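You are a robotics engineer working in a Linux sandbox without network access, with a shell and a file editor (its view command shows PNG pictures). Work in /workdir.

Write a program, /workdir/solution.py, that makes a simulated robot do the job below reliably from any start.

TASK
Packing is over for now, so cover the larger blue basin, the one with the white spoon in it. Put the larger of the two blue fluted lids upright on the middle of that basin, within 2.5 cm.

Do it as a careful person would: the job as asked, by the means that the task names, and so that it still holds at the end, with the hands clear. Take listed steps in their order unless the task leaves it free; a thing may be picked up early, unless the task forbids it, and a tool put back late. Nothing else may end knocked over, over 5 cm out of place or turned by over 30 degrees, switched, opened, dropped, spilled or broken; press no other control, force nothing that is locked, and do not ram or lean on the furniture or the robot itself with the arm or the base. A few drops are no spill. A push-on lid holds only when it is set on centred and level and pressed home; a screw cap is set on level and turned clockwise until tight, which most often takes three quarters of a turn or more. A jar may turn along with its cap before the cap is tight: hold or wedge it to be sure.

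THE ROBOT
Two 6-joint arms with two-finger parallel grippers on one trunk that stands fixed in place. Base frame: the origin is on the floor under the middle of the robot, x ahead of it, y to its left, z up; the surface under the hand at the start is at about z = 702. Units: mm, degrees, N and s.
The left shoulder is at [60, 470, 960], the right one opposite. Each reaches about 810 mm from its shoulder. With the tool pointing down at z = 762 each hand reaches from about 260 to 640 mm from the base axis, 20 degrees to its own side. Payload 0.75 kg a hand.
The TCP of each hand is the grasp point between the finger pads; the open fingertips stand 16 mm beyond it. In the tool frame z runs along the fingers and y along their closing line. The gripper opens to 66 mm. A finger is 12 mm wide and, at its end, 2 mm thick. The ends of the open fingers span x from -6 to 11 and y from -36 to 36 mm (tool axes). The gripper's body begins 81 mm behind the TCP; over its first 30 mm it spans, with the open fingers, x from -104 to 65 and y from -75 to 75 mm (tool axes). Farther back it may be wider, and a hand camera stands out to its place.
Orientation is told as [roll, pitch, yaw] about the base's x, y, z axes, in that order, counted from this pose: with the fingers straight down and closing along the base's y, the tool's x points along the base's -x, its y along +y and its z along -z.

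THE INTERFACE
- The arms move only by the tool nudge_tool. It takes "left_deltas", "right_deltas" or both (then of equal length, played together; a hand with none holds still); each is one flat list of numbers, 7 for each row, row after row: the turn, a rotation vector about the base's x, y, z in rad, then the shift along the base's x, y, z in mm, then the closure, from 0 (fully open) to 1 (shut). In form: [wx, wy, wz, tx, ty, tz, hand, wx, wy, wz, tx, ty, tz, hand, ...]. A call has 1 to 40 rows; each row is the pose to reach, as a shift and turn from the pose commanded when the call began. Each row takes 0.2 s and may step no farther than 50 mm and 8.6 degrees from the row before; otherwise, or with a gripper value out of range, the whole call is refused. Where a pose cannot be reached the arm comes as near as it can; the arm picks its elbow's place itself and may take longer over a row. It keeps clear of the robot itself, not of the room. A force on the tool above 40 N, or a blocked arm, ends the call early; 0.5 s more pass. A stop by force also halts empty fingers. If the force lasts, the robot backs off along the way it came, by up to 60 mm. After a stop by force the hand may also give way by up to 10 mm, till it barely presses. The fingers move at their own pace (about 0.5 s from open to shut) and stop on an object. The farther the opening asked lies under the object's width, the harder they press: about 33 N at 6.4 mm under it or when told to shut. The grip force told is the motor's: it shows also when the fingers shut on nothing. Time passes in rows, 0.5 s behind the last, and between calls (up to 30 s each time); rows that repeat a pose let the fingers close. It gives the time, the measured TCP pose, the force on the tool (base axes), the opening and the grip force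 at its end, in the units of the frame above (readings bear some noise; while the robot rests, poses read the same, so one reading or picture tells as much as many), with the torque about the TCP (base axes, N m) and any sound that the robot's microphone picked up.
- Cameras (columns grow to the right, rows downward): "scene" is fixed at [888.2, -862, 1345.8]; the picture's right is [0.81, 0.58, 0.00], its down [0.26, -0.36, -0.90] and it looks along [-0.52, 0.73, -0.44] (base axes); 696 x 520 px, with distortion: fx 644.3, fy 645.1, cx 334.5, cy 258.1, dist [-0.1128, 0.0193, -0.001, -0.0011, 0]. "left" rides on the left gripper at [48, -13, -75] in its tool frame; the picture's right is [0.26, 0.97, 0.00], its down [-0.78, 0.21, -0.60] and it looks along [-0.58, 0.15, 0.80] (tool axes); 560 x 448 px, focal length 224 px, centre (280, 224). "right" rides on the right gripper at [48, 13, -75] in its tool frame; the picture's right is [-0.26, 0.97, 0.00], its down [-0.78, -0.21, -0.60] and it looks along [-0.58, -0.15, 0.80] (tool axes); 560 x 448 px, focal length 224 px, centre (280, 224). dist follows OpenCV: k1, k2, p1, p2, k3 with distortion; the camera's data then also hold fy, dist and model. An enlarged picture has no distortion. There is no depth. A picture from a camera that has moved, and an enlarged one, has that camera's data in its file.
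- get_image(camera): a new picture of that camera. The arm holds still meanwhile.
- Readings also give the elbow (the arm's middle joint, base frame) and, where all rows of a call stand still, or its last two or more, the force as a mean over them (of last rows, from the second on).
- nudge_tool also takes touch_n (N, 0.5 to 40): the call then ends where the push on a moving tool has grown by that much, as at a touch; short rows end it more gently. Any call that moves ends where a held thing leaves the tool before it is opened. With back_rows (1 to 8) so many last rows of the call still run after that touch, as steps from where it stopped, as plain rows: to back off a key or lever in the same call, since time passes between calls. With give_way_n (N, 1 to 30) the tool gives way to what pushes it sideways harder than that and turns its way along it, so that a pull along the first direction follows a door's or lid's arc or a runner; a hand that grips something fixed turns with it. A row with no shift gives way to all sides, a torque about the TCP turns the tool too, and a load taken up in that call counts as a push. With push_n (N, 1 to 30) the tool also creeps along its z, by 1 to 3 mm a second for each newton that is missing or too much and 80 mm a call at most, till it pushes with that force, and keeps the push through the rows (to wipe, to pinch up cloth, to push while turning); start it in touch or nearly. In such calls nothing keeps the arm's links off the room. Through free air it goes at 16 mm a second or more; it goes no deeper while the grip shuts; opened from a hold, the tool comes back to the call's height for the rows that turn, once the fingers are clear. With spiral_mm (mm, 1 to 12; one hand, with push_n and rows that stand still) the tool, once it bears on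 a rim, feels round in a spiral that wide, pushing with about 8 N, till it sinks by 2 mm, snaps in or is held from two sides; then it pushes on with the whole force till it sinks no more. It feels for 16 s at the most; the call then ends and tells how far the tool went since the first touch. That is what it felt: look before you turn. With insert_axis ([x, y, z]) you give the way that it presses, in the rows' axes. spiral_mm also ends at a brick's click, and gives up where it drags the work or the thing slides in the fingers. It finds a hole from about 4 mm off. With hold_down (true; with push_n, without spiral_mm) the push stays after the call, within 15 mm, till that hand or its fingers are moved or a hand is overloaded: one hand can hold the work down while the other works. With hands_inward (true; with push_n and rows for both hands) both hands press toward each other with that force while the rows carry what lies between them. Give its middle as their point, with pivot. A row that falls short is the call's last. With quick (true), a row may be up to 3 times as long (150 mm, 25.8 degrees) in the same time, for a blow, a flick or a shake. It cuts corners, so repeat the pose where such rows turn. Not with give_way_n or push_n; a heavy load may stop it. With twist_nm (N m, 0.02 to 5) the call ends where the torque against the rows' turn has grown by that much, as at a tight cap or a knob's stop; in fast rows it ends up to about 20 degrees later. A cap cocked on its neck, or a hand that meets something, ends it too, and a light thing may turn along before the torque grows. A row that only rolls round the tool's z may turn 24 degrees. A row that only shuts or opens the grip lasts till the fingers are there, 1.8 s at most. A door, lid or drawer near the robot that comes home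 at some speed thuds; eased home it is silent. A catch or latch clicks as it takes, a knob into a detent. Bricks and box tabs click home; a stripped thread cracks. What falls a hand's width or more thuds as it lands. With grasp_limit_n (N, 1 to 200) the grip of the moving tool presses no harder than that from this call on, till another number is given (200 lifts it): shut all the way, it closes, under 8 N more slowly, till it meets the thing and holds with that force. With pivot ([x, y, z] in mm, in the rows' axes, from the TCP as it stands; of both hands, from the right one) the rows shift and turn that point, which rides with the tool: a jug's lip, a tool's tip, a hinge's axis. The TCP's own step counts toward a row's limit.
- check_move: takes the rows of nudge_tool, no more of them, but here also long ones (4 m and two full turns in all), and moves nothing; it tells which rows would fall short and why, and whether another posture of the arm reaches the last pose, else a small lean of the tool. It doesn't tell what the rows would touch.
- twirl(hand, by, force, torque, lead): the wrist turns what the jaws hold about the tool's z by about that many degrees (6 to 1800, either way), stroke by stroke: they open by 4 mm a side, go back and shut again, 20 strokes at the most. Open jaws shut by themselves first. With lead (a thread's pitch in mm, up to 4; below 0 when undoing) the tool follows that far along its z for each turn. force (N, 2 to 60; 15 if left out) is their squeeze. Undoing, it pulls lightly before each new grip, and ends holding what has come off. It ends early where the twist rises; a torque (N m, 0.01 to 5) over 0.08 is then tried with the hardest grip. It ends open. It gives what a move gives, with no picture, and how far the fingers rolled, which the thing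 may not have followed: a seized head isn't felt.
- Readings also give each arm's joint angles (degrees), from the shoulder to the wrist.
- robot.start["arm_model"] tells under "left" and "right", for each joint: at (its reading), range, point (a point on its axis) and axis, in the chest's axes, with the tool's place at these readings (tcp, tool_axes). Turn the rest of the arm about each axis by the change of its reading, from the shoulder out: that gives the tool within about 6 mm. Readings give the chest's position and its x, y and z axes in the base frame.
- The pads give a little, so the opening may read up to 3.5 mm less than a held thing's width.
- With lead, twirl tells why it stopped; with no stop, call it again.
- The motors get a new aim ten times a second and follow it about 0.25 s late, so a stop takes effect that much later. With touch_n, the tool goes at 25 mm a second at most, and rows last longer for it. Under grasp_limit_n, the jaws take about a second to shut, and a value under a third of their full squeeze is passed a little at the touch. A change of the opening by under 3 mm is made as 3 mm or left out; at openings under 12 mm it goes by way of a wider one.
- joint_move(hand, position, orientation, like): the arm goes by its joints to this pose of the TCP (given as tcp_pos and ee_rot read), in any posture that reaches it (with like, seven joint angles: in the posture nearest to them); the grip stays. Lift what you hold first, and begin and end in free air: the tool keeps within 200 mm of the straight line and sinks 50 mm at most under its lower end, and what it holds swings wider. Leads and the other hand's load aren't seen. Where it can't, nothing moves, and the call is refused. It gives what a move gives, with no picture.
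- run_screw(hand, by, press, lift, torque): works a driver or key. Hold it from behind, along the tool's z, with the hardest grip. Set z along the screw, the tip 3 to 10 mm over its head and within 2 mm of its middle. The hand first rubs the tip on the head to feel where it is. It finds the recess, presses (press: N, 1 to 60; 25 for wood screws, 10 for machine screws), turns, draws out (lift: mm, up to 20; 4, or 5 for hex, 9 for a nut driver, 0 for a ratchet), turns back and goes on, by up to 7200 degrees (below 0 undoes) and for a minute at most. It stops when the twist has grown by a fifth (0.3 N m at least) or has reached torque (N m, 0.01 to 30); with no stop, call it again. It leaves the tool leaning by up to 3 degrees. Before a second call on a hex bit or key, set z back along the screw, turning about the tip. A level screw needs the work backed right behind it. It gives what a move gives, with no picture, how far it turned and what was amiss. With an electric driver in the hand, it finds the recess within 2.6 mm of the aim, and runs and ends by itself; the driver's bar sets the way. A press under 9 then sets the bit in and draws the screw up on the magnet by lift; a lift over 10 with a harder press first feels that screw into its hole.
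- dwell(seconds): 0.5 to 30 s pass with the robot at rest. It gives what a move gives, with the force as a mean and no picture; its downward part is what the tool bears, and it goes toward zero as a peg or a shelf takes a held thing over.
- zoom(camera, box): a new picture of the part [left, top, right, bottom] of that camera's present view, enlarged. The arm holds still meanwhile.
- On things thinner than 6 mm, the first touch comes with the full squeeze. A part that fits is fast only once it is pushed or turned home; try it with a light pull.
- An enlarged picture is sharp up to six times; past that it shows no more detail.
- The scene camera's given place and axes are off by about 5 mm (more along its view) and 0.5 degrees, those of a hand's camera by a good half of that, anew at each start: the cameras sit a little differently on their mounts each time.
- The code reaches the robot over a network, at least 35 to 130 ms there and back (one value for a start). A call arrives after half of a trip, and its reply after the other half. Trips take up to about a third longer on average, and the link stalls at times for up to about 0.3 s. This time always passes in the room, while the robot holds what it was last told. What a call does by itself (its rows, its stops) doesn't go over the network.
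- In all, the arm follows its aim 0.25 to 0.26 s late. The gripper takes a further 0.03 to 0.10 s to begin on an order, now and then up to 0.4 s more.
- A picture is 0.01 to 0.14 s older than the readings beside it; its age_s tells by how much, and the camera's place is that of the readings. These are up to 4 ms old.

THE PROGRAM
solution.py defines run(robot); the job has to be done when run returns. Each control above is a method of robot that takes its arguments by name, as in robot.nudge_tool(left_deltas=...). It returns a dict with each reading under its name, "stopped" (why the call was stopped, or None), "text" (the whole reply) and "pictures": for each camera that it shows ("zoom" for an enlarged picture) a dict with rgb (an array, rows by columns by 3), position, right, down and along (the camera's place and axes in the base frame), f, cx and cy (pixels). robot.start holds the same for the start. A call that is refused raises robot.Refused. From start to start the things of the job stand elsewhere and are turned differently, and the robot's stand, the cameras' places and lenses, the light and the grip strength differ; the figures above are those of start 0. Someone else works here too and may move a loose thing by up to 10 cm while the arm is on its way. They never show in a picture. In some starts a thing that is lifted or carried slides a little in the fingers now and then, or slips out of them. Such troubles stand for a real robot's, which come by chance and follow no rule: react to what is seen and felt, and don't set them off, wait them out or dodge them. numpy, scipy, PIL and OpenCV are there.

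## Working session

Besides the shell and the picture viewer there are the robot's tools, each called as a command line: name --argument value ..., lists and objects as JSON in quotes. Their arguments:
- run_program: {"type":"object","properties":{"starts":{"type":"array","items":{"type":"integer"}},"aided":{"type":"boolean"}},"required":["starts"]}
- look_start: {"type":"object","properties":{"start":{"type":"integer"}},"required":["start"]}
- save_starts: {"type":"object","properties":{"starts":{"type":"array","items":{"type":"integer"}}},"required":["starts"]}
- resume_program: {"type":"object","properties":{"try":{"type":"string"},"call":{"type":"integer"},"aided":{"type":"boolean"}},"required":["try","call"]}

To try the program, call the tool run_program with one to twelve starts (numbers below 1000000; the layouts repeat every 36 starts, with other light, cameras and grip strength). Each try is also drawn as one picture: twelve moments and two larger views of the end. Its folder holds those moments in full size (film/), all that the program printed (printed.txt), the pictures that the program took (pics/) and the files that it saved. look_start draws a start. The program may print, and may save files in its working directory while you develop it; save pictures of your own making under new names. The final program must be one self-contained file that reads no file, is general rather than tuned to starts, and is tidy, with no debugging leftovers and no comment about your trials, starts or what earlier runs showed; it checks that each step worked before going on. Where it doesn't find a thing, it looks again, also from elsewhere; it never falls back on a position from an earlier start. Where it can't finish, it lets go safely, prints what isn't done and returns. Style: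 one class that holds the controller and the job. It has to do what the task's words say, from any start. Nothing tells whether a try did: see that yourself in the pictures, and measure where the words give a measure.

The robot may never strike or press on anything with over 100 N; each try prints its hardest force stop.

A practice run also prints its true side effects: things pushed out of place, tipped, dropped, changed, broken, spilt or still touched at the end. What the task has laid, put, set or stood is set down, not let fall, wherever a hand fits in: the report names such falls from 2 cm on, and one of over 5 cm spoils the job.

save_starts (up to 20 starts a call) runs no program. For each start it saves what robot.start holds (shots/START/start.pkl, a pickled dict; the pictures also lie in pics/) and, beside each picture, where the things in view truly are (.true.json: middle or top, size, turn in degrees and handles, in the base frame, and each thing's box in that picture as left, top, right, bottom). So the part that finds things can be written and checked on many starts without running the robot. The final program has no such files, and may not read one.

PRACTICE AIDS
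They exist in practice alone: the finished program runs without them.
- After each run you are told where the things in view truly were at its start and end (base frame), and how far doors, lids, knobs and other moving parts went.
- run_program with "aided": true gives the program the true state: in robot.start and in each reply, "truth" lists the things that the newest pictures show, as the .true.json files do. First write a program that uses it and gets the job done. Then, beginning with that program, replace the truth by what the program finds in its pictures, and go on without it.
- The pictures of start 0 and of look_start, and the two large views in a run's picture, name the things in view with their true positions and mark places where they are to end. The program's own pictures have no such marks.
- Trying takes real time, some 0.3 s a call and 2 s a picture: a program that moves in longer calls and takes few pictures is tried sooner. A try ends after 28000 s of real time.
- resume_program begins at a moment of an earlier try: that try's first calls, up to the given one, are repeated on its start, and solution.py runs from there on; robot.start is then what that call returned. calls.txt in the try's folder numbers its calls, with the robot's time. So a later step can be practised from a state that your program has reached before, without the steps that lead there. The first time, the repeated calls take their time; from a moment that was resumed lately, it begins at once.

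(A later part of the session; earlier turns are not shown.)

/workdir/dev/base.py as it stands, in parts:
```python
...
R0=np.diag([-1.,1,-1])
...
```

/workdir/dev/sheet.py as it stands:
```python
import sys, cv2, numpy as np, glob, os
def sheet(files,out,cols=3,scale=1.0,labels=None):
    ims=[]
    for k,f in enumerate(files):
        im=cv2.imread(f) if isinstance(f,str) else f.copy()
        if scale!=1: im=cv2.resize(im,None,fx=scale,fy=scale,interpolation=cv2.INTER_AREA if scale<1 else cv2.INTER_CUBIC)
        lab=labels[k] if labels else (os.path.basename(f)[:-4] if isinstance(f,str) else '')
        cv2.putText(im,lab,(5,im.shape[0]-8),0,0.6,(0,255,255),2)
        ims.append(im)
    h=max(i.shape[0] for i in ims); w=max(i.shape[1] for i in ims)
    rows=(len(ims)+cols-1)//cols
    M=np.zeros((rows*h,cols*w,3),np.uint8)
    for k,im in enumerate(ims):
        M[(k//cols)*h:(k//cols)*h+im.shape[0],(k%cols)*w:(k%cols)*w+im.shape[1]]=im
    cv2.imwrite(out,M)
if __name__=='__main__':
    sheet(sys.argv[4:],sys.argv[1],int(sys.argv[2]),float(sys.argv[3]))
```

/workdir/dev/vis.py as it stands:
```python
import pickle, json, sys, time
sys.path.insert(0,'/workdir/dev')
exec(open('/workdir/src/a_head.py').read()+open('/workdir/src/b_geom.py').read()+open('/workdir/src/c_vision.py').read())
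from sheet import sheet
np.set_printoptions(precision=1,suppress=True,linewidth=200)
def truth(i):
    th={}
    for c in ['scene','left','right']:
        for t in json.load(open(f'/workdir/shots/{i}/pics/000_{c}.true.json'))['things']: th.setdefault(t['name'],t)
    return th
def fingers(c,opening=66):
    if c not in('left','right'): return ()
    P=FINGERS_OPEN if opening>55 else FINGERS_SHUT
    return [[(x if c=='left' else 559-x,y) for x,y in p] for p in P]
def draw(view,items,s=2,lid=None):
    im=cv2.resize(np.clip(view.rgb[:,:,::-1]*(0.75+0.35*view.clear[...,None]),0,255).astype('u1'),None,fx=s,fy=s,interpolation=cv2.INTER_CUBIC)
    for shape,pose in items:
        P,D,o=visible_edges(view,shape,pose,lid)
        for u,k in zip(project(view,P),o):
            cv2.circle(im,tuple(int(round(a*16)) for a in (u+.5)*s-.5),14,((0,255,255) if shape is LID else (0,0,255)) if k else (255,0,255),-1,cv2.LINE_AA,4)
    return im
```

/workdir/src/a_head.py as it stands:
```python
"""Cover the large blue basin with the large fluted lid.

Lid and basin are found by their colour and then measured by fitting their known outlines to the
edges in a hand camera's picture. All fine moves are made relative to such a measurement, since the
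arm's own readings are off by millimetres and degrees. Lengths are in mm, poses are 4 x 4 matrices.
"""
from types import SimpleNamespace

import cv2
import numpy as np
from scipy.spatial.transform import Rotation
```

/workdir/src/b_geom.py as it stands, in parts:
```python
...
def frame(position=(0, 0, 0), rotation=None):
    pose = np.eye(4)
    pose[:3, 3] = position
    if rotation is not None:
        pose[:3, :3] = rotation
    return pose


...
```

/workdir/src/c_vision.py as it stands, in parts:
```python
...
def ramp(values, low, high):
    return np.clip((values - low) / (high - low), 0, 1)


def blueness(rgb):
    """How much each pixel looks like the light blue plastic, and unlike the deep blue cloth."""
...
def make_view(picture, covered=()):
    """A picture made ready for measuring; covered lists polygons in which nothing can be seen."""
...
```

View /workdir/dev/m0.png

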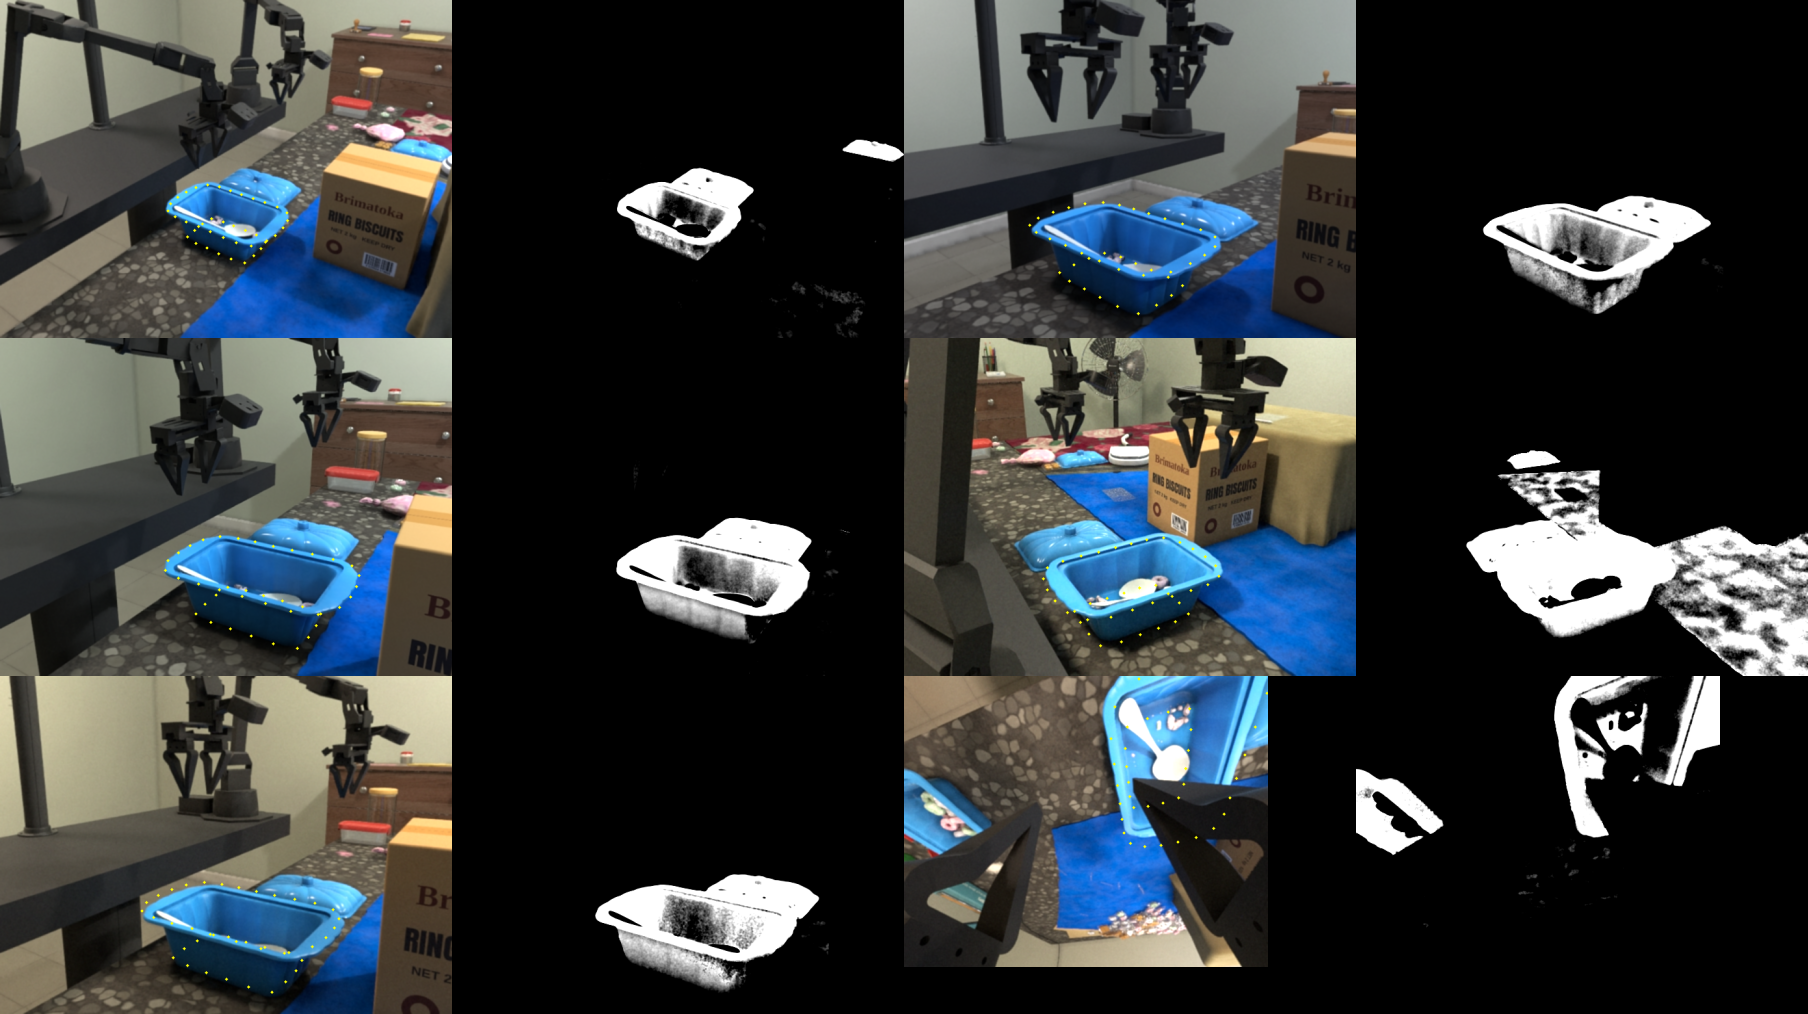

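```bash
cd /workdir/dev; python3 - <<'E'
from vis import *
from base import R0
lo=[];hi=[]
for i in range(36):
    s=pickle.load(open(f'/workdir/shots/{i}/start.pkl','rb'))
    for c in ('scene','left','right'):
        rgb=cv2.GaussianBlur(s['pictures'][c]['rgb'],(0,0),1).astype(float)
        R,G,B=rgb.transpose(2,0,1); m=(B-R>0.4*B)&(B>90)
        h=(G/np.maximum(B,1))[m]
        hist=np.histogram(h,np.arange(.3,.9,.02))[0]; hist=hist/hist.max()
        if i in (6,21,27,30,32,4,8,29): print(f'{i:2d} {c[:1]}',''.join(' .:-=+*#%@'[int(np.sqrt(v)*9.9)] for v in hist),end='|' if c!='right' else '\n')
        cl=h[(R[m]<0.12*B[m])&(B[m]>130)]; pl=h[(R[m]>0.2*B[m])&(R[m]<0.45*B[m])&(B[m]>140)]
        if len(cl)>500: lo.append(np.percentile(cl,[50,90]))
        if len(pl)>500: hi.append(np.percentile(pl,[10,50]))
np.set_printoptions(precision=2)
print('     .3   .4   .5   .6   .7   .8')
print(np.percentile(lo,[0,50,95,100],axis=0).T,np.percentile(hi,[0,5,50,100],axis=0).T)
E
```

```text
 4 s    .-+%::+*##+=*@@+-:::..     | 4 l        +@#-...-==++##*+--::.. | 4 r       -%@=:---=+*++===-:..   .
 6 s        .-#@+..:.:=+=++%@=:.   | 6 l          -%@+:..:+#***#@%-:.  | 6 r        .-@%-::--+**###@*-..   
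 8 s      -#%#=-+++#*++*@#+-::..   | 8 l       .:+#=.......:-*@=-:.    | 8 r         =@#==---==++**++=-::..
21 s       ..-%@*:..--::-::+=-..   |21 l         -##=:.....:--*@*:..   |21 r         :#@*:..:..-=====:.    
27 s    .-=@#:..-==-=+*+:....      |27 l       -+@@=:... ..:-**=:..    |27 r        :*%=:--=+**##@#-:..    
29 s        :**=-:+*=*#*++@@#=::.  |29 l       .=%@*:.......-#@=:...   |29 r         .*@#-.:-=+++##@#*=::::
30 s        ::. ..:==-=+#@+-::..   |30 l        .+@#=-::-+===+#+++*+-:.|30 r        .+@+::-:-=++**%#-:.    
32 s      :=*#@*:-=++---=+##-:..   |32 l        .=#+:..:-:-=-*@*::..   |32 r        .+@@=-++====+*###-:.   
     .3   .4   .5   .6   .7   .8
[[0.42 0.48 0.51 0.55]
 [0.43 0.49 0.53 0.6 ]] [[0.54 0.58 0.64 0.71]
 [0.64 0.68 0.71 0.78]]
```

```bash
cd /workdir && ls && ls dev src && cat src/a_head.py src/b_geom.py src/c_vision.py
```

```text
dev
pics
runs
shots
solution.py
src
start0
dev:
base.py
bc.npy
bx.npy
e1.py
e2.py
e3.py
geo.py
geo2.py
geo3.py
kin.py
m0.png
m1.png
m2.png
mont.py
reach.py
sheet.py
stats.py
summ.py
t1.py
t2.py
vis.py

src:
a_head.py
b_geom.py
c_vision.py
"""Cover the large blue basin with the large fluted lid.

Lid and basin are found by their colour and then measured by fitting their known outlines to the
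edges in a hand camera's picture. All fine moves are made relative to such a measurement, since the
arm's own readings are off by millimetres and degrees. Lengths are in mm, poses are 4 x 4 matrices.
"""
from types import SimpleNamespace

import cv2
import numpy as np
from scipy.spatial.transform import Rotation

TABLE_Z = 702.0
UP = np.array([0.0, 0.0, 1.0])

# ---------------------------------------------------------------------------------------- poses


def frame(position=(0, 0, 0), rotation=None):
    pose = np.eye(4)
    pose[:3, 3] = position
    if rotation is not None:
        pose[:3, :3] = rotation
    return pose


def turn(vector):
    return Rotation.from_rotvec(np.array(vector, float)).as_matrix()


def turn_between(start, end):
    """The rotation vector that takes one pose's axes to another's."""
    return Rotation.from_matrix(end[:3, :3] @ start[:3, :3].T).as_rotvec()


def level_pose(x, y, z, yaw):
    return frame((x, y, z), turn(UP * yaw))


def shifted(pose, shift):
    return frame(shift) @ pose


def place(pose, points):
    return points @ pose[:3, :3].T + pose[:3, 3]


def yaw_of(pose):
    return np.arctan2(pose[1, 0], pose[0, 0])


def tilt_of(pose):
    return np.degrees(np.arccos(np.clip(pose[2, 2], -1, 1)))


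def unit(vectors):
    return vectors / np.maximum(np.linalg.norm(vectors, axis=-1, keepdims=True), 1e-9)


# --------------------------------------------------------------------------------------- shapes
# A thing's frame has its origin under the middle of its foot and x along its length.

LID_HALF = (116.0, 78.0)
FLANGE_Z = 3.5
DOME_HALF = (109.5, 71.0)
DOME = [(1.0, 3.5), (0.97, 11), (0.9, 20), (0.8, 27.5), (0.7, 31.5), (0.55, 34.5)]  # scale, height
GROOVE = [(0.3, 31), (0.45, 31.5), (0.63, 29.5), (0.72, 27), (0.81, 23), (0.9, 16)]
GROOVE_ENDS = [(108.5, 19), (101, 64), (28, 70)]
KNOB_TOP = 48.0
KNOB_WIDTH = 23.0  # across the flats of the hexagon, two of which face the lid's long sides
RIM_Z = 83.0
RIM_QUARTER = [(144.6, 0), (146.3, 10.2), (146.0, 19.2), (144.7, 26.8), (142.6, 34.2), (142.4, 44.9),
               (141.3, 51.4), (140.0, 56.6), (137.8, 61.4), (128.4, 74.1), (123.8, 82.0), (120.3, 85.8),
               (115.0, 89.8), (108.5, 92.7), (102.3, 93.8), (90.7, 93.9), (79.0, 93.0), (61.1, 94.1),
               (48.2, 94.5), (35.2, 94.1), (24.1, 93.2), (7.4, 94.4), (0, 94.4)]
RECESS_HALF = (117.4, 79.7)
BASIN_FOOT_HALF = (92.0, 60.0)


def rounded_quarter(half, radius):
    angles = np.linspace(0, np.pi / 2, 10)
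    arc = np.array(half) - radius + radius * np.c_[np.cos(angles), np.sin(angles)]
    return np.vstack([(half[0], 0), arc, (0, half[1])])


def along(line, count):
    """Evenly spaced points on a polyline, and its direction at each."""
    line = np.array(line, float)
    run = np.r_[0, np.cumsum(np.linalg.norm(np.diff(line, axis=0), axis=1))]
    stations = (np.arange(count) + 0.5) / count * run[-1]

    def at(distance):
        return np.stack([np.interp(distance, run, column) for column in line.T], 1)

    return at(stations), unit(at(stations + 1) - at(stations - 1))


def ring(quarter, z, count):
    """Points and anticlockwise directions of a level outline given by its first quadrant."""
    q = np.array(quarter, float)
    loop = np.vstack([q, q[-2::-1] * (-1, 1), -q[1:], q[-2::-1] * (1, -1)])
    return along(np.c_[loop, np.full(len(loop), z)], count)


def hexagon(width, z, count):
    angles = np.radians(np.arange(7) * 60)
    return along(np.c_[width / 3 ** 0.5 * np.c_[np.cos(angles), np.sin(angles)], np.full(7, z)], count)


def make_shape(name, outline, thickness, creases, body):
    """The outline is the thing's outer edge; creases are the fainter edges within it."""
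    parts = [outline] + creases
    points = np.vstack([part[0] for part in parts])
    return SimpleNamespace(name=name, points=points, directions=np.vstack([part[1] for part in parts]),
                           outer=np.arange(len(points)) < len(outline[0]), thickness=thickness,
                           body=np.vstack(body))


def lid_shape():
    flange, dome = rounded_quarter(LID_HALF, 18.5), rounded_quarter(DOME_HALF, 20)
    grooves = [along([(sx * x * scale, sy * y * scale, z) for scale, z in GROOVE], 6)
               for x, y in GROOVE_ENDS for sx in (1, -1) for sy in (1, -1)]
    creases = grooves + [ring(dome, FLANGE_Z, 60), hexagon(KNOB_WIDTH - 0.5, KNOB_TOP - 0.5, 18)]
    body = [ring(flange, 0, 20)[0]] + [ring(dome * scale, z, 12)[0] for scale, z in DOME[2::2]]
    return make_shape("lid", ring(flange, FLANGE_Z, 180), FLANGE_Z, creases, body)


def basin_shape():
    recess = ring(rounded_quarter(RECESS_HALF, 19), RIM_Z, 100)
    body = [ring(RIM_QUARTER, RIM_Z, 24)[0], ring(rounded_quarter(BASIN_FOOT_HALF, 20), 0, 16)[0]]
    return make_shape("basin", ring(RIM_QUARTER, RIM_Z, 200), 4.0, [recess], body)


LID, BASIN = lid_shape(), basin_shape()


def box_distance(points, half, radius):
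    """Signed level distance of points from a rounded rectangle about the origin."""
    beyond = np.abs(points[..., :2]) - half + radius
    return np.linalg.norm(np.maximum(beyond, 0), axis=-1) + np.minimum(beyond.max(-1), 0) - radius


def behind_lid(lid, points, eye, margin=0.0):
    """Which of the points does a lid at this pose hide from the eye?"""
    inverse = np.linalg.inv(lid)
    points, eye = place(inverse, points), place(inverse, eye)
    slices = [(LID_HALF, 18.5, 0.0), (LID_HALF, 18.5, FLANGE_Z), ((12, 12), 12, 40), ((12, 12), 12, KNOB_TOP)]
    slices += [(np.array(DOME_HALF) * scale, 20 * scale, z) for scale, z in DOME[1:]]
    hidden = np.zeros(len(points), bool)
    for half, radius, z in slices:
        share = (z - points[:, 2]) / (eye[2] - points[:, 2])
        crossing = points + share[:, None] * (eye - points)
        hidden |= (z > points[:, 2] + 6 * (margin == 0)) & (box_distance(crossing, half, radius) < margin)
    return hidden


# --------------------------------------------------------------------------------------- vision

# Where the fingers show in the left hand's camera, with a margin; the right one's is mirrored.
FINGERS_OPEN = [[(0, 148), (222, 143), (222, 186), (128, 385), (70, 448), (0, 448)],
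                [(349, 180), (336, 208), (368, 400), (392, 448), (560, 448), (560, 268), (490, 252)]]
FINGERS_SHUT = [[(0, 448), (0, 260), (40, 180), (80, 160), (268, 152), (310, 168), (420, 195), (500, 225),
                 (560, 330), (560, 448)]]


def ramp(values, low, high):
    return np.clip((values - low) / (high - low), 0, 1)


def blueness(rgb):
    """How much each pixel looks like the light blue plastic, and unlike the deep blue cloth."""
    red, green, blue = rgb.transpose(2, 0, 1)
    hue = (green - red) / np.maximum(blue - red, 1)
    strength = ramp((blue - red) / (blue + 10), 0.22, 0.38) * ramp(blue, 30, 50)
    counts, bins = np.histogram(hue[(strength > 0.9) & (blue > 70)], np.arange(0.48, 0.66, 0.02))
    parting = np.clip(bins[counts.argmax()] - 0.08, 0.44, 0.51)
    return strength * ramp(hue, parting - 0.03, parting + 0.03) * ramp(-hue, -0.95, -0.85)


def make_view(picture, covered=()):
    """A picture made ready for measuring; covered lists polygons in which nothing can be seen."""
    lens = np.array([[picture["f"], 0, picture["cx"] - 0.5],
                     [0, picture.get("fy", picture["f"]), picture["cy"] - 0.5], [0, 0, 1]])
    rgb = np.ascontiguousarray(picture["rgb"], np.float32)
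    if picture.get("dist") is not None:
        rgb = cv2.undistort(rgb, lens, np.array(picture["dist"], float))
    rgb = cv2.GaussianBlur(rgb, (0, 0), 0.7)
    clear = np.ones(rgb.shape[:2], np.float32)
    for polygon in covered:
        cv2.fillPoly(clear, [np.array(polygon, np.int32)], 0)
    axes = Rotation.from_matrix(np.array([picture["right"], picture["down"], picture["along"]]).T).as_matrix()
    return SimpleNamespace(pose=frame(picture["position"], axes), lens=lens, rgb=rgb, clear=clear,
                           blue=blueness(rgb).astype(np.float32))


def project(view, points):
    seen = (points - view.pose[:3, 3]) @ view.pose[:3, :3] @ view.lens.T
    return seen[..., :2] / np.maximum(seen[..., 2:], 1)


def sample(image, pixels, outside=0.0):
    """The image's values at an array of pixel places."""
    flat = np.clip(pixels, -99, 9999).astype(np.float32).reshape(-1, 2)
    padded = np.resize(flat, (-(-len(flat) // 256) or 1, 256, 2))
    values = cv2.remap(image, padded, None, cv2.INTER_LINEAR, borderValue=outside)
    return values.reshape((-1,) + image.shape[2:])[:len(flat)].reshape(pixels.shape[:-1] + image.shape[2:])


def whiteness(rgb):
    return ramp(rgb.min(-1), 95, 125) * ramp(rgb.min(-1) / np.maximum(rgb.max(-1), 1), 0.6, 0.72)


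def pose_grid(xs, ys, z, yaws):
    x, y, yaw = (axis.ravel() for axis in np.meshgrid(xs, ys, yaws))
    poses = np.tile(np.eye(4), (len(x), 1, 1))
    poses[:, :3, :3] = turn(yaw[:, None] * UP)
    poses[:, :3, 3] = np.c_[x, y, np.full(len(x), z)]
    return poses


def place_all(poses, points):
    return points @ poses[:, :3, :3].transpose(0, 2, 1) + poses[:, None, :3, 3]


def silhouette_scores(view, shape, poses, inner, outer):
    """How well the shape's silhouette fills a blue patch of the picture, for each pose (0 to 1)."""
    angles = np.linspace(0, 2 * np.pi, 24, endpoint=False)
    rays = np.c_[np.cos(angles), np.sin(angles)].astype(np.float32)
    pixels = project(view, place_all(poses, shape.body)).astype(np.float32)
    middle = (pixels.max(1, keepdims=True) + pixels.min(1, keepdims=True)) / 2
    extent = ((pixels - middle) @ rays.T).max(1)
    border = (extent[:, None] / np.maximum(rays @ rays.T, 1e-3)).min(2)[..., None] * rays
    core, edge = (sample(inner, middle + share * border, 0.5) for share in (0.5, 0.88))
    beyond = sample(outer, middle + 1.13 * border, 0.5)
    return (edge * (1 - beyond)).mean(1) * core.mean(1) ** 0.5


def search_table(view, shape, area, other=None, count=2):
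    """The likeliest level poses of the shape on the table, as (score, pose), the best first.

    area is (x from, x to, y from, y to); other is (shape, pose) of a thing to be disregarded.
    """
    red, _, blue = view.rgb.transpose(2, 0, 1)
    known = view.clear * ~((red > 80) & (blue < 0.6 * red))  # cardboard may stand in the way
    if other is not None:
        hull = cv2.convexHull(project(view, place(other[1], other[0].body)).clip(-9999, 9999).astype(np.int32))
        cv2.fillConvexPoly(known, hull, 0)
    outer = cv2.blur(view.blue * known + 0.5 * (1 - known), (5, 5))
    inner = outer if shape is LID else np.maximum(outer, 0.8 * whiteness(view.rgb) * known)
    poses = pose_grid(np.arange(area[0], area[1], 16), np.arange(area[2], area[3], 16), TABLE_Z,
                      np.radians(np.arange(-90, 90, 15)))
    spots = project(view, place_all(poses, (shape.body[::4] + shape.body.mean(0)) / 2))
    poses = poses[(sample(inner, spots, 0.5).mean(1) > 0.55) & (sample(outer, spots).max(1) > 0.7)]
    scores = silhouette_scores(view, shape, poses, inner, outer) if len(poses) else np.zeros(0)
    found = []
    while len(found) < count and scores.any():
        best = poses[scores.argmax()]
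        steps = np.arange(-12, 13, 4)
        near = pose_grid(best[0, 3] + steps, best[1, 3] + steps, TABLE_Z, yaw_of(best) + np.radians(steps))
        finer = silhouette_scores(view, shape, near, inner, outer)
        found.append((finer.max(), near[finer.argmax()]))
        scores[np.linalg.norm(poses[:, :2, 3] - best[:2, 3], axis=1) < 100] = 0
    return sorted(found, key=lambda entry: -entry[0])


def image_normals(view, points, directions):
    pixels = project(view, points)
    way = unit(project(view, points + directions) - pixels)
    return pixels, np.stack([-way[..., 1], way[..., 0]], -1)


def visible_edges(view, shape, pose, lid=None):
    """The shape's edge points that the view should show, with their directions and kind."""
    eye = view.pose[:3, 3]
    points, directions = place(pose, shape.points), shape.directions @ pose[:3, :3].T
    facing = ((eye - points) * np.cross(directions, pose[:3, 2])).sum(1) > 0
    points = points - np.outer(facing & shape.outer, shape.thickness * pose[:3, 2])
    shown = sample(view.clear, project(view, points)) > 0.99
    if shape is LID:
        shown &= ~behind_lid(pose, points, eye) | (facing & shape.outer)
    elif lid is not None:
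        shown &= ~behind_lid(lid, points, eye, margin=2.5)
    return points[shown], directions[shown], shape.outer[shown]


def strongest_steps(strength, offsets):
    """Offset and height of each row's peak, between samples."""
    index = strength[:, 1:-1].argmax(1) + 1
    before, peak, after = (strength[np.arange(len(index)), index + step] for step in (-1, 0, 1))
    between = 0.5 * (after - before) / np.maximum(2 * peak - before - after, 1e-6)
    return offsets[index] + np.clip(between, -1, 1) * (offsets[1] - offsets[0]), peak


def find_edges(view, pixels, normals, outer, reach):
    """How far along each normal the picture's edge lies, and a weight for how distinct it is."""
    offsets = np.arange(-reach - 3, reach + 3.1, 0.5)
    lines = pixels[:, None] + offsets[:, None] * normals[:, None]
    side = normals[:, None, ::-1] * (1, -1)
    colour = sum(sample(view.rgb, lines + step * side) for step in (-1, 0, 1)) / 3
    blue, clear = sample(view.blue, lines), sample(view.clear, lines) > 0.99
    step = np.linalg.norm(colour[:, 7:-3] - colour[:, 3:-7], axis=2) * clear[:, :-10] * clear[:, 10:]
    inside, outside = blue[:, :-10], blue[:, 10:]
    fitting = np.where(outer[:, None], inside * (1 - 0.6 * outside), inside * outside)
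    offsets = offsets[5:-5]
    rough, _ = strongest_steps(step * fitting * np.exp(-0.3 * (offsets / reach) ** 2), offsets)
    offset, height = strongest_steps(step * (np.abs(offsets - rough[:, None]) < 1.6), offsets)
    suits = fitting[np.arange(len(rough)), np.abs(offsets - rough[:, None]).argmin(1)] > 0.2
    return offset, suits * np.where(outer, ramp(height, 6, 50), 0.5 * ramp(height, 5, 25))


def fit_edges(view, shape, guess, reach=24, doubt=(30, 6), lid=None, creases=2.5):
    """Refine a pose until the shape's edges lie on the picture's.

    reach is how far off the edges may be (pixels), doubt how far the guess may be (mm, degrees),
    lid the pose of a lid in the way. Creases count once the search is no wider than that many pixels.
    """
    pose = guess.copy()
    prior = np.diag(np.repeat([1 / doubt[0], 1 / np.radians(doubt[1])], 3) ** 2)
    result = SimpleNamespace(pose=pose, share=0.0, count=0, spread=np.inf, inner=0.0)
    for width in np.maximum(reach * 0.65 ** np.arange(9), 2).round():
        points, directions, outer = visible_edges(view, shape, pose, lid)
        if outer.sum() < 12:
            return result
        pixels, normals = image_normals(view, points, directions)
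        offset, weight = find_edges(view, pixels, normals, outer, width)
        weight *= outer | (width <= creases)
        targets, local = pixels + offset[:, None] * normals, place(np.linalg.inv(pose), points)
        for tolerance in np.maximum(width * np.array([0.6, 0.3, 0.15]), 0.6):
            points = place(pose, local)
            pixels = project(view, points)
            error = ((targets - pixels) * normals).sum(1)
            slope = np.stack([((project(view, points + 0.01 * axis) - pixels) * normals).sum(1) * 100
                              for axis in np.eye(3)], 1)
            jacobian = np.hstack([slope, np.cross(points - pose[:3, 3], slope)])
            trust = weight / (1 + (error / tolerance) ** 2) ** 2
            normal = jacobian.T @ (jacobian * trust[:, None]) + prior
            back = np.r_[guess[:3, 3] - pose[:3, 3], turn_between(pose, guess)]
            step = np.linalg.solve(normal, jacobian.T @ (trust * error) + prior @ back)
            pose = frame(pose[:3, 3] + step[:3], turn(step[3:]) @ pose[:3, :3])
    agree = (np.abs(error) < 1.0) & (weight > 0.05)
    spread = np.sqrt(np.linalg.eigvalsh(np.linalg.inv(normal)[:3, :3])[-1])
    return SimpleNamespace(pose=pose, share=agree[outer].mean(), count=int(agree[outer].sum()), spread=spread,
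                           inner=agree[~outer].sum() / max((~outer).sum(), 10))
```

```bash
cd /workdir && cat dev/vis.py dev/t1.py dev/t2.py dev/kin.py dev/base.py dev/sheet.py
```

```text
import pickle, json, sys, time
sys.path.insert(0,'/workdir/dev')
exec(open('/workdir/src/a_head.py').read()+open('/workdir/src/b_geom.py').read()+open('/workdir/src/c_vision.py').read())
from sheet import sheet
np.set_printoptions(precision=1,suppress=True,linewidth=200)
def truth(i):
    th={}
    for c in ['scene','left','right']:
        for t in json.load(open(f'/workdir/shots/{i}/pics/000_{c}.true.json'))['things']: th.setdefault(t['name'],t)
    return th
def fingers(c,opening=66):
    if c not in('left','right'): return ()
    P=FINGERS_OPEN if opening>55 else FINGERS_SHUT
    return [[(x if c=='left' else 559-x,y) for x,y in p] for p in P]
def draw(view,items,s=2,lid=None):
    im=cv2.resize(np.clip(view.rgb[:,:,::-1]*(0.75+0.35*view.clear[...,None]),0,255).astype('u1'),None,fx=s,fy=s,interpolation=cv2.INTER_CUBIC)
    for shape,pose in items:
        P,D,o=visible_edges(view,shape,pose,lid)
        for u,k in zip(project(view,P),o):
            cv2.circle(im,tuple(int(round(a*16)) for a in (u+.5)*s-.5),14,((0,255,255) if shape is LID else (0,0,255)) if k else (255,0,255),-1,cv2.LINE_AA,4)
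    return im
from vis import *
AREA=(200,720,-850,850)
for i in range(36):
    s=pickle.load(open(f'/workdir/shots/{i}/start.pkl','rb')); T=truth(i)
    l=np.array(T['large fluted lid']['centre'][:2]); b=np.array(T['large serving basin']['centre'][:2])
    out=f'{i:2d} '; t0=time.time()
    for c in ('scene','left','right'):
        v=make_view(s['pictures'][c],fingers(c))
        B=search_table(v,BASIN,AREA)
        Lr=search_table(v,LID,AREA,(BASIN,B[0][1]) if B and B[0][0]>0.55 else None)
        f=lambda X,t:' '.join(f'{sc:.2f}/{np.linalg.norm(p[:2,3]-t):3.0f}' for sc,p in X).ljust(17)
        out+=f'| {c[0]} B {f(B,b)} L {f(Lr,l)} '
    print(out,f'{time.time()-t0:.1f}s')
from vis import *
out=[]
for i,c in [(0,'scene'),(4,'scene'),(8,'scene'),(21,'scene'),(29,'scene'),(32,'right')]:
    s=pickle.load(open(f'/workdir/shots/{i}/start.pkl','rb')); T=truth(i)
    v=make_view(s['pictures'][c],fingers(c))
    b=T['large serving basin']['centre']; P=level_pose(b[0],b[1],702,0)
    im=np.clip(v.rgb[:,:,::-1]*1.3,0,255).astype('u1').copy()
    for u in project(v,place(P,BASIN.body)): cv2.circle(im,tuple(int(a) for a in u),2,(0,255,255),-1)
    out+=[im,cv2.cvtColor((v.blue*255).astype('u1'),cv2.COLOR_GRAY2BGR)]
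sheet(out,'m0.png',4,0.65)
import pickle, numpy as np
from scipy.spatial.transform import Rotation as Ro
R0=np.diag([-1.,1,-1])
class Arm:
    def __init__(s,start,h):
        m=start['arm_model'][h]; k=[0,1,3,4,5,6]; o=np.array(start['chest position'])
        s.at=np.radians(np.array(m['at'])[k]); s.pt=np.array(m['point'])[k]+o; s.ax=np.array(m['axis'])[k]; s.ax/=np.linalg.norm(s.ax,axis=1)[:,None]
        s.tcp=np.array(m['tcp'])+o; s.R=Ro.from_matrix(np.array(m['tool_axes']).T).as_matrix()
    def fk(s,q):
        R=np.eye(3); t=np.zeros(3); A=[];P=[]
        for a,p,d in zip(s.ax,s.pt,q-s.at):
            A.append(R@a);P.append(R@p+t)
            r=Ro.from_rotvec(a*d).as_matrix(); t=t+R@(p-r@p); R=R@r
        p=R@s.tcp+t; A=np.array(A)
        return p,R@s.R,np.vstack([np.cross(A,p-np.array(P)).T,A.T])
    def ik(s,p,R,q):
        q=q.copy()
        for i in range(30):
            a,b,J=s.fk(q); e=np.r_[p-a,Ro.from_matrix(R@b.T).as_rotvec()]
            d=np.linalg.solve(J,e); q+=d/max(1,np.abs(d).max()/.3)
            if np.abs(d).max()<1e-7: break
        return q
if __name__=='__main__':
    np.set_printoptions(precision=2,suppress=True,linewidth=200)
    L=pickle.load(open('../runs/004_start2/log.pkl','rb')); h='left'
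    arm=Arm(L[0][1],h)
    pose=lambda r:(np.array(r[h+'_tcp_pos']),Ro.from_euler('xyz',r[h+'_ee_rot'],degrees=True).as_matrix()@R0)
    from base import ori
    p,R=pose(L[0][1]); cp=p.copy(); cR=R.copy()
    for i in (2,3):
        p,R=pose(L[i-1][1]); cp=cp+np.array([340,10,900])-p; cR=ori(-60)@R.T@cR
    rad=np.array([.52,-.85,0]); tan=np.array([.85,.52,0]); z=np.array([0,0,1.])
    seq=[z*0]*4
    for v,n in [(-z*20,2),(-z*3,4),(z*3,8),(-z*3,8),(rad*3,6),(-rad*3,8),(tan*3,5),(-tan*3,7)]: seq+=[v]*n+[z*0]
    prev=None
    for v,(t,r) in zip(seq,L[3:]):
        cp=cp+v; q=np.radians(np.array(r[h+'_joint angles'])[[0,1,3,4,5,6]])
        qm=arm.ik(*pose(r),q); qc=arm.ik(cp,cR,q)
        if prev is not None: print(t[0],'lag',np.degrees(qc-qm),'dq',np.degrees(qm-prev))
        else: print(np.degrees(qm-q))
        prev=qm
import pickle, time
import numpy as np, cv2
from scipy.spatial.transform import Rotation as Ro
R0=np.diag([-1.,1,-1])
SH={'left':np.array([60,470,960.]),'right':np.array([60,-470,960.])}
def rot(axis,deg): return Ro.from_rotvec(np.radians(deg)*np.array(axis,float)/np.linalg.norm(axis)).as_matrix()
def ori(yaw,lean=0,lean_dir=None):
    R=rot([0,0,1],yaw)@R0
    if lean:
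        a=np.radians(yaw if lean_dir is None else lean_dir)
        R=rot([np.sin(a),-np.cos(a),0],lean)@R
    return R
class Dev:
    def __init__(s,robot):
        s.r=robot; s.last=robot.start; s.grip={'left':0.,'right':0.}; s.log=[]; s.truth={}
        s.note(robot.start,'start')
    def note(s,rep,tag):
        if 'left_tcp_pos' in rep: s.last=rep
        for t in rep.get('truth',[]) or []:
            s.truth[t['name']]=t
        s.log.append((tag,{k:v for k,v in rep.items()}))
        return rep
    def pose(s,h):
        return np.array(s.last[h+'_tcp_pos'],float),Ro.from_euler('xyz',s.last[h+'_ee_rot'],degrees=True).as_matrix()@R0
    def step(s,h,dp,dw=(0,0,0),grip=None,mm=30,deg=6,hold=2,**kw):
        if grip is not None: s.grip[h]=grip
        dp=np.array(dp,float);dw=np.array(dw,float)
        n=int(max(1,np.ceil(np.linalg.norm(dp)/mm),np.ceil(np.degrees(np.linalg.norm(dw))/deg)))
        rows=[]
        for k in list(range(1,n+1))+[n]*hold:
            rows+=list(dw*k/n)+list(dp*k/n)+[s.grip[h]]
        return s.note(s.r.nudge_tool(**{h+'_deltas':[float(x) for x in rows]},**kw),'nudge')
    def go(s,h,p,R,it=2,**kw):
        for i in range(it):
            p0,Rm=s.pose(h)
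            r=s.step(h,np.array(p)-p0,Ro.from_matrix(R@Rm.T).as_rotvec(),**kw)
            p0,Rm=s.pose(h)
            print('go',h,i,'err',np.round(p0-p,1),np.round(np.degrees(Ro.from_matrix(Rm@R.T).as_rotvec()),1),'F',r[h+'_wrist_force'],r['stopped'],'t',r['clock'])
        return r
    def pic(s,c,tag=None): return s.note(s.r.get_image(camera=c),tag or 'pic_'+c)
    def zoom(s,c,box,tag=None): return s.note(s.r.zoom(camera=c,box=box),tag or 'zoom_'+c)
    def save(s):
        pickle.dump(s.log,open('log.pkl','wb'))
import sys, cv2, numpy as np, glob, os
def sheet(files,out,cols=3,scale=1.0,labels=None):
    ims=[]
    for k,f in enumerate(files):
        im=cv2.imread(f) if isinstance(f,str) else f.copy()
        if scale!=1: im=cv2.resize(im,None,fx=scale,fy=scale,interpolation=cv2.INTER_AREA if scale<1 else cv2.INTER_CUBIC)
        lab=labels[k] if labels else (os.path.basename(f)[:-4] if isinstance(f,str) else '')
        cv2.putText(im,lab,(5,im.shape[0]-8),0,0.6,(0,255,255),2)
        ims.append(im)
    h=max(i.shape[0] for i in ims); w=max(i.shape[1] for i in ims)
    rows=(len(ims)+cols-1)//cols
    M=np.zeros((rows*h,cols*w,3),np.uint8)
    for k,im in enumerate(ims):
        M[(k//cols)*h:(k//cols)*h+im.shape[0],(k%cols)*w:(k%cols)*w+im.shape[1]]=im
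    cv2.imwrite(out,M)
if __name__=='__main__':
    sheet(sys.argv[4:],sys.argv[1],int(sys.argv[2]),float(sys.argv[3]))
```

View /workdir/start0/pics/000_scene.png

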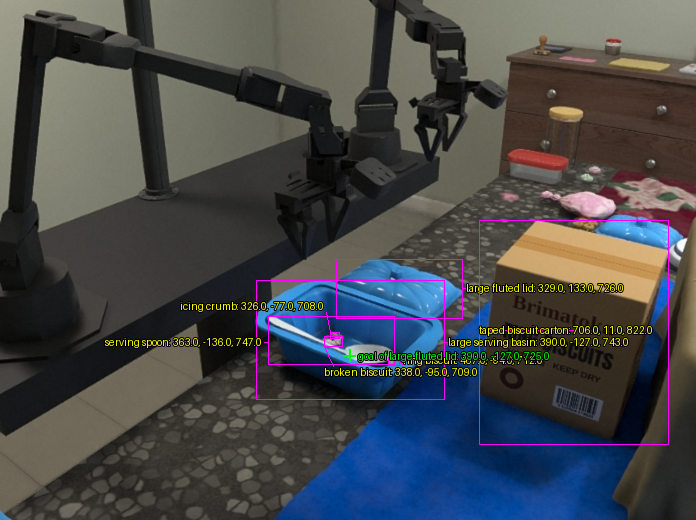

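```bash
cd /workdir && ls runs/003_start0/pics runs/005_start9/pics; cat shots/0/pics/000_scene.true.json | head -c 2500
```

```text
runs/003_start0/pics:
000_left.json
000_left.png
000_right.json
000_right.png
000_scene.json
000_scene.png
003_left.json
003_left.png
007_right.json
007_right.png
011_right.json
011_right.png
012_zoom.json
012_zoom.png
016_right.json
016_right.png
017_zoom.json
017_zoom.png
020_right.json
020_right.png
024_left.json
024_left.png
025_zoom.json
025_zoom.png
028_left.json
028_left.png
032_left.json
032_left.png
033_zoom.json
033_zoom.png
036_left.json
036_left.png
037_zoom.json
037_zoom.png
038_scene.json
038_scene.png
039_zoom.json
039_zoom.png
044_left.json
044_left.png
046_left.json
046_left.png

runs/005_start9/pics:
000_left.json
000_left.png
000_right.json
000_right.png
000_scene.json
000_scene.png
001_zoom.json
001_zoom.png
002_zoom.json
002_zoom.png
003_zoom.json
003_zoom.png
{"time_s": 0.0, "things": [{"name": "large fluted lid", "centre": [329.0, 133.0, 726.0], "size": [156.0, 232.0, 48.0], "yaw": -90.0, "tilt": 0, "foot_top_z": [702.0, 750.0], "handles": [[329.0, 133.0, 743.0]], "box": [336, 259, 462, 318]}, {"name": "large serving basin", "centre": [390.0, -127.0, 743.0], "size": [191.0, 291.0, 83.0], "yaw": -90.0, "tilt": 0, "foot_top_z": [702.0, 785.0], "box": [256, 280, 444, 399]}, {"name": "serving spoon", "centre": [363.0, -136.0, 747.0], "size": [203.0, 65.0, 87.0], "yaw": 39.0, "tilt": 7, "foot_top_z": [697.0, 797.0], "box": [268, 316, 394, 364]}, {"name": "icing crumb", "centre": [335.0, -122.0, 707.0], "size": [7.0, 14.0, 4.0], "yaw": -92.0, "tilt": 0, "foot_top_z": [705.0, 709.0]}, {"name": "broken biscuit", "centre": [338.0, -95.0, 709.0], "size": [29.0, 26.0, 8.0], "yaw": -92.0, "tilt": 1, "foot_top_z": [704.0, 713.0],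 "box": [324, 336, 342, 346]}, {"name": "ring biscuit", "centre": [466.0, -133.0, 711.0], "size": [34.0, 34.0, 13.0], "yaw": -92.0, "tilt": 0, "foot_top_z": [705.0, 718.0]}, {"name": "icing crumb", "centre": [320.0, -98.0, 707.0], "size": [9.0, 6.0, 5.0], "yaw": -92.0, "tilt": 0, "foot_top_z": [705.0, 710.0]}, {"name": "icing crumb", "centre": [321.0, -88.0, 707.0], "size": [7.0, 7.0, 5.0], "yaw": -92.0, "tilt": 0, "foot_top_z": [705.0, 710.0]}, {"name": "icing crumb", "centre": [342.0, -77.0, 708.0], "size": [9.0, 9.0, 6.0], "yaw": -93.0, "tilt": 0, "foot_top_z": [705.0, 711.0]}, {"name": "icing crumb", "centre": [326.0, -77.0, 708.0], "size": [11.0, 18.0, 7.0], "yaw": -92.0, "tilt": 0, "foot_top_z": [705.0, 712.0], "box": [330, 332, 339, 338]}, {"name": "ring biscuit", "centre": [467.0, -94.0, 712.0], "size": [34.0, 34.0, 14.0], "yaw": -92.0, "tilt": 0, "foot_top_z": [705.0, 719.0], "box": [388, 357, 399, 365]}, {"name": "crumpled film bag", "centre": [633.0, 317.0, 710.0], "corners": [[673.0, 366.0, 709.0], [603.0, 373.0, 709.0], [592.0, 263.0, 710.0], [661.0, 256.0, 711.0]], "top_z": 714.0, "own_corners": [[592.0, 263.0, 710.0], [661.0, 256.0, 711.0], [673.0, 366.0, 709.0], [603.0, 373.0, 709.0]], "lies_open": 1.0}, {"name": "taped biscuit carton", "centre": [706.0, 11.0, 822.0], "size": [185.0, 205.0, 229.0], "yaw": -88.0, "tilt": 0, "foot_top_z": [708.0, 937.0], "box": [479, 220, 668, 444]}]}
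```

```bash
cd /workdir && python3 - <<'E'
import re
p='src/c_vision.py'; s=open(p).read()
a=s.index('def blueness'); b=s.index('def make_view')
s=s[:a]+'''def colour_masks(rgb):
    """How blue each pixel is, and how much it looks like the light plastic rather than the deep blue cloth."""
    red, green, blue = rgb.transpose(2, 0, 1)
    lightness = green / (blue + 1)
    bluish = ramp((blue - red) / (blue + 10), 0.22, 0.38) * ramp(blue, 30, 50) * ramp(-lightness, -0.97, -0.9)
    return bluish, bluish * ramp(lightness, 0.53, 0.61)


'''+s[b:]
s=s.replace('''    return SimpleNamespace(pose=frame(picture["position"], axes), lens=lens, rgb=rgb, clear=clear,
                           blue=blueness(rgb).astype(np.float32))''','''    blue, plastic = colour_masks(rgb)
    return SimpleNamespace(pose=frame(picture["position"], axes), lens=lens, rgb=rgb, clear=clear,
                           blue=blue, plastic=plastic)''')
open(p,'w').write(s)
E
cd dev && cat > t2.py <<'E'
from vis import *
out=[]
for i,c in [(0,'scene'),(4,'scene'),(8,'scene'),(21,'scene'),(29,'scene'),(32,'right'),(13,'right'),(17,'left')]:
    s=pickle.load(open(f'/workdir/shots/{i}/start.pkl','rb')); T=truth(i)
    v=make_view(s['pictures'][c],fingers(c))
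    im=np.clip(v.rgb[:,:,::-1]*1.2,0,255).astype('u1').copy()
    out+=[im,(np.dstack([v.blue,v.plastic,v.plastic])*255).astype('u1')]
sheet(out,'m0.png',4,0.62)
E
python3 t2.py
```

```text
(no output)
```

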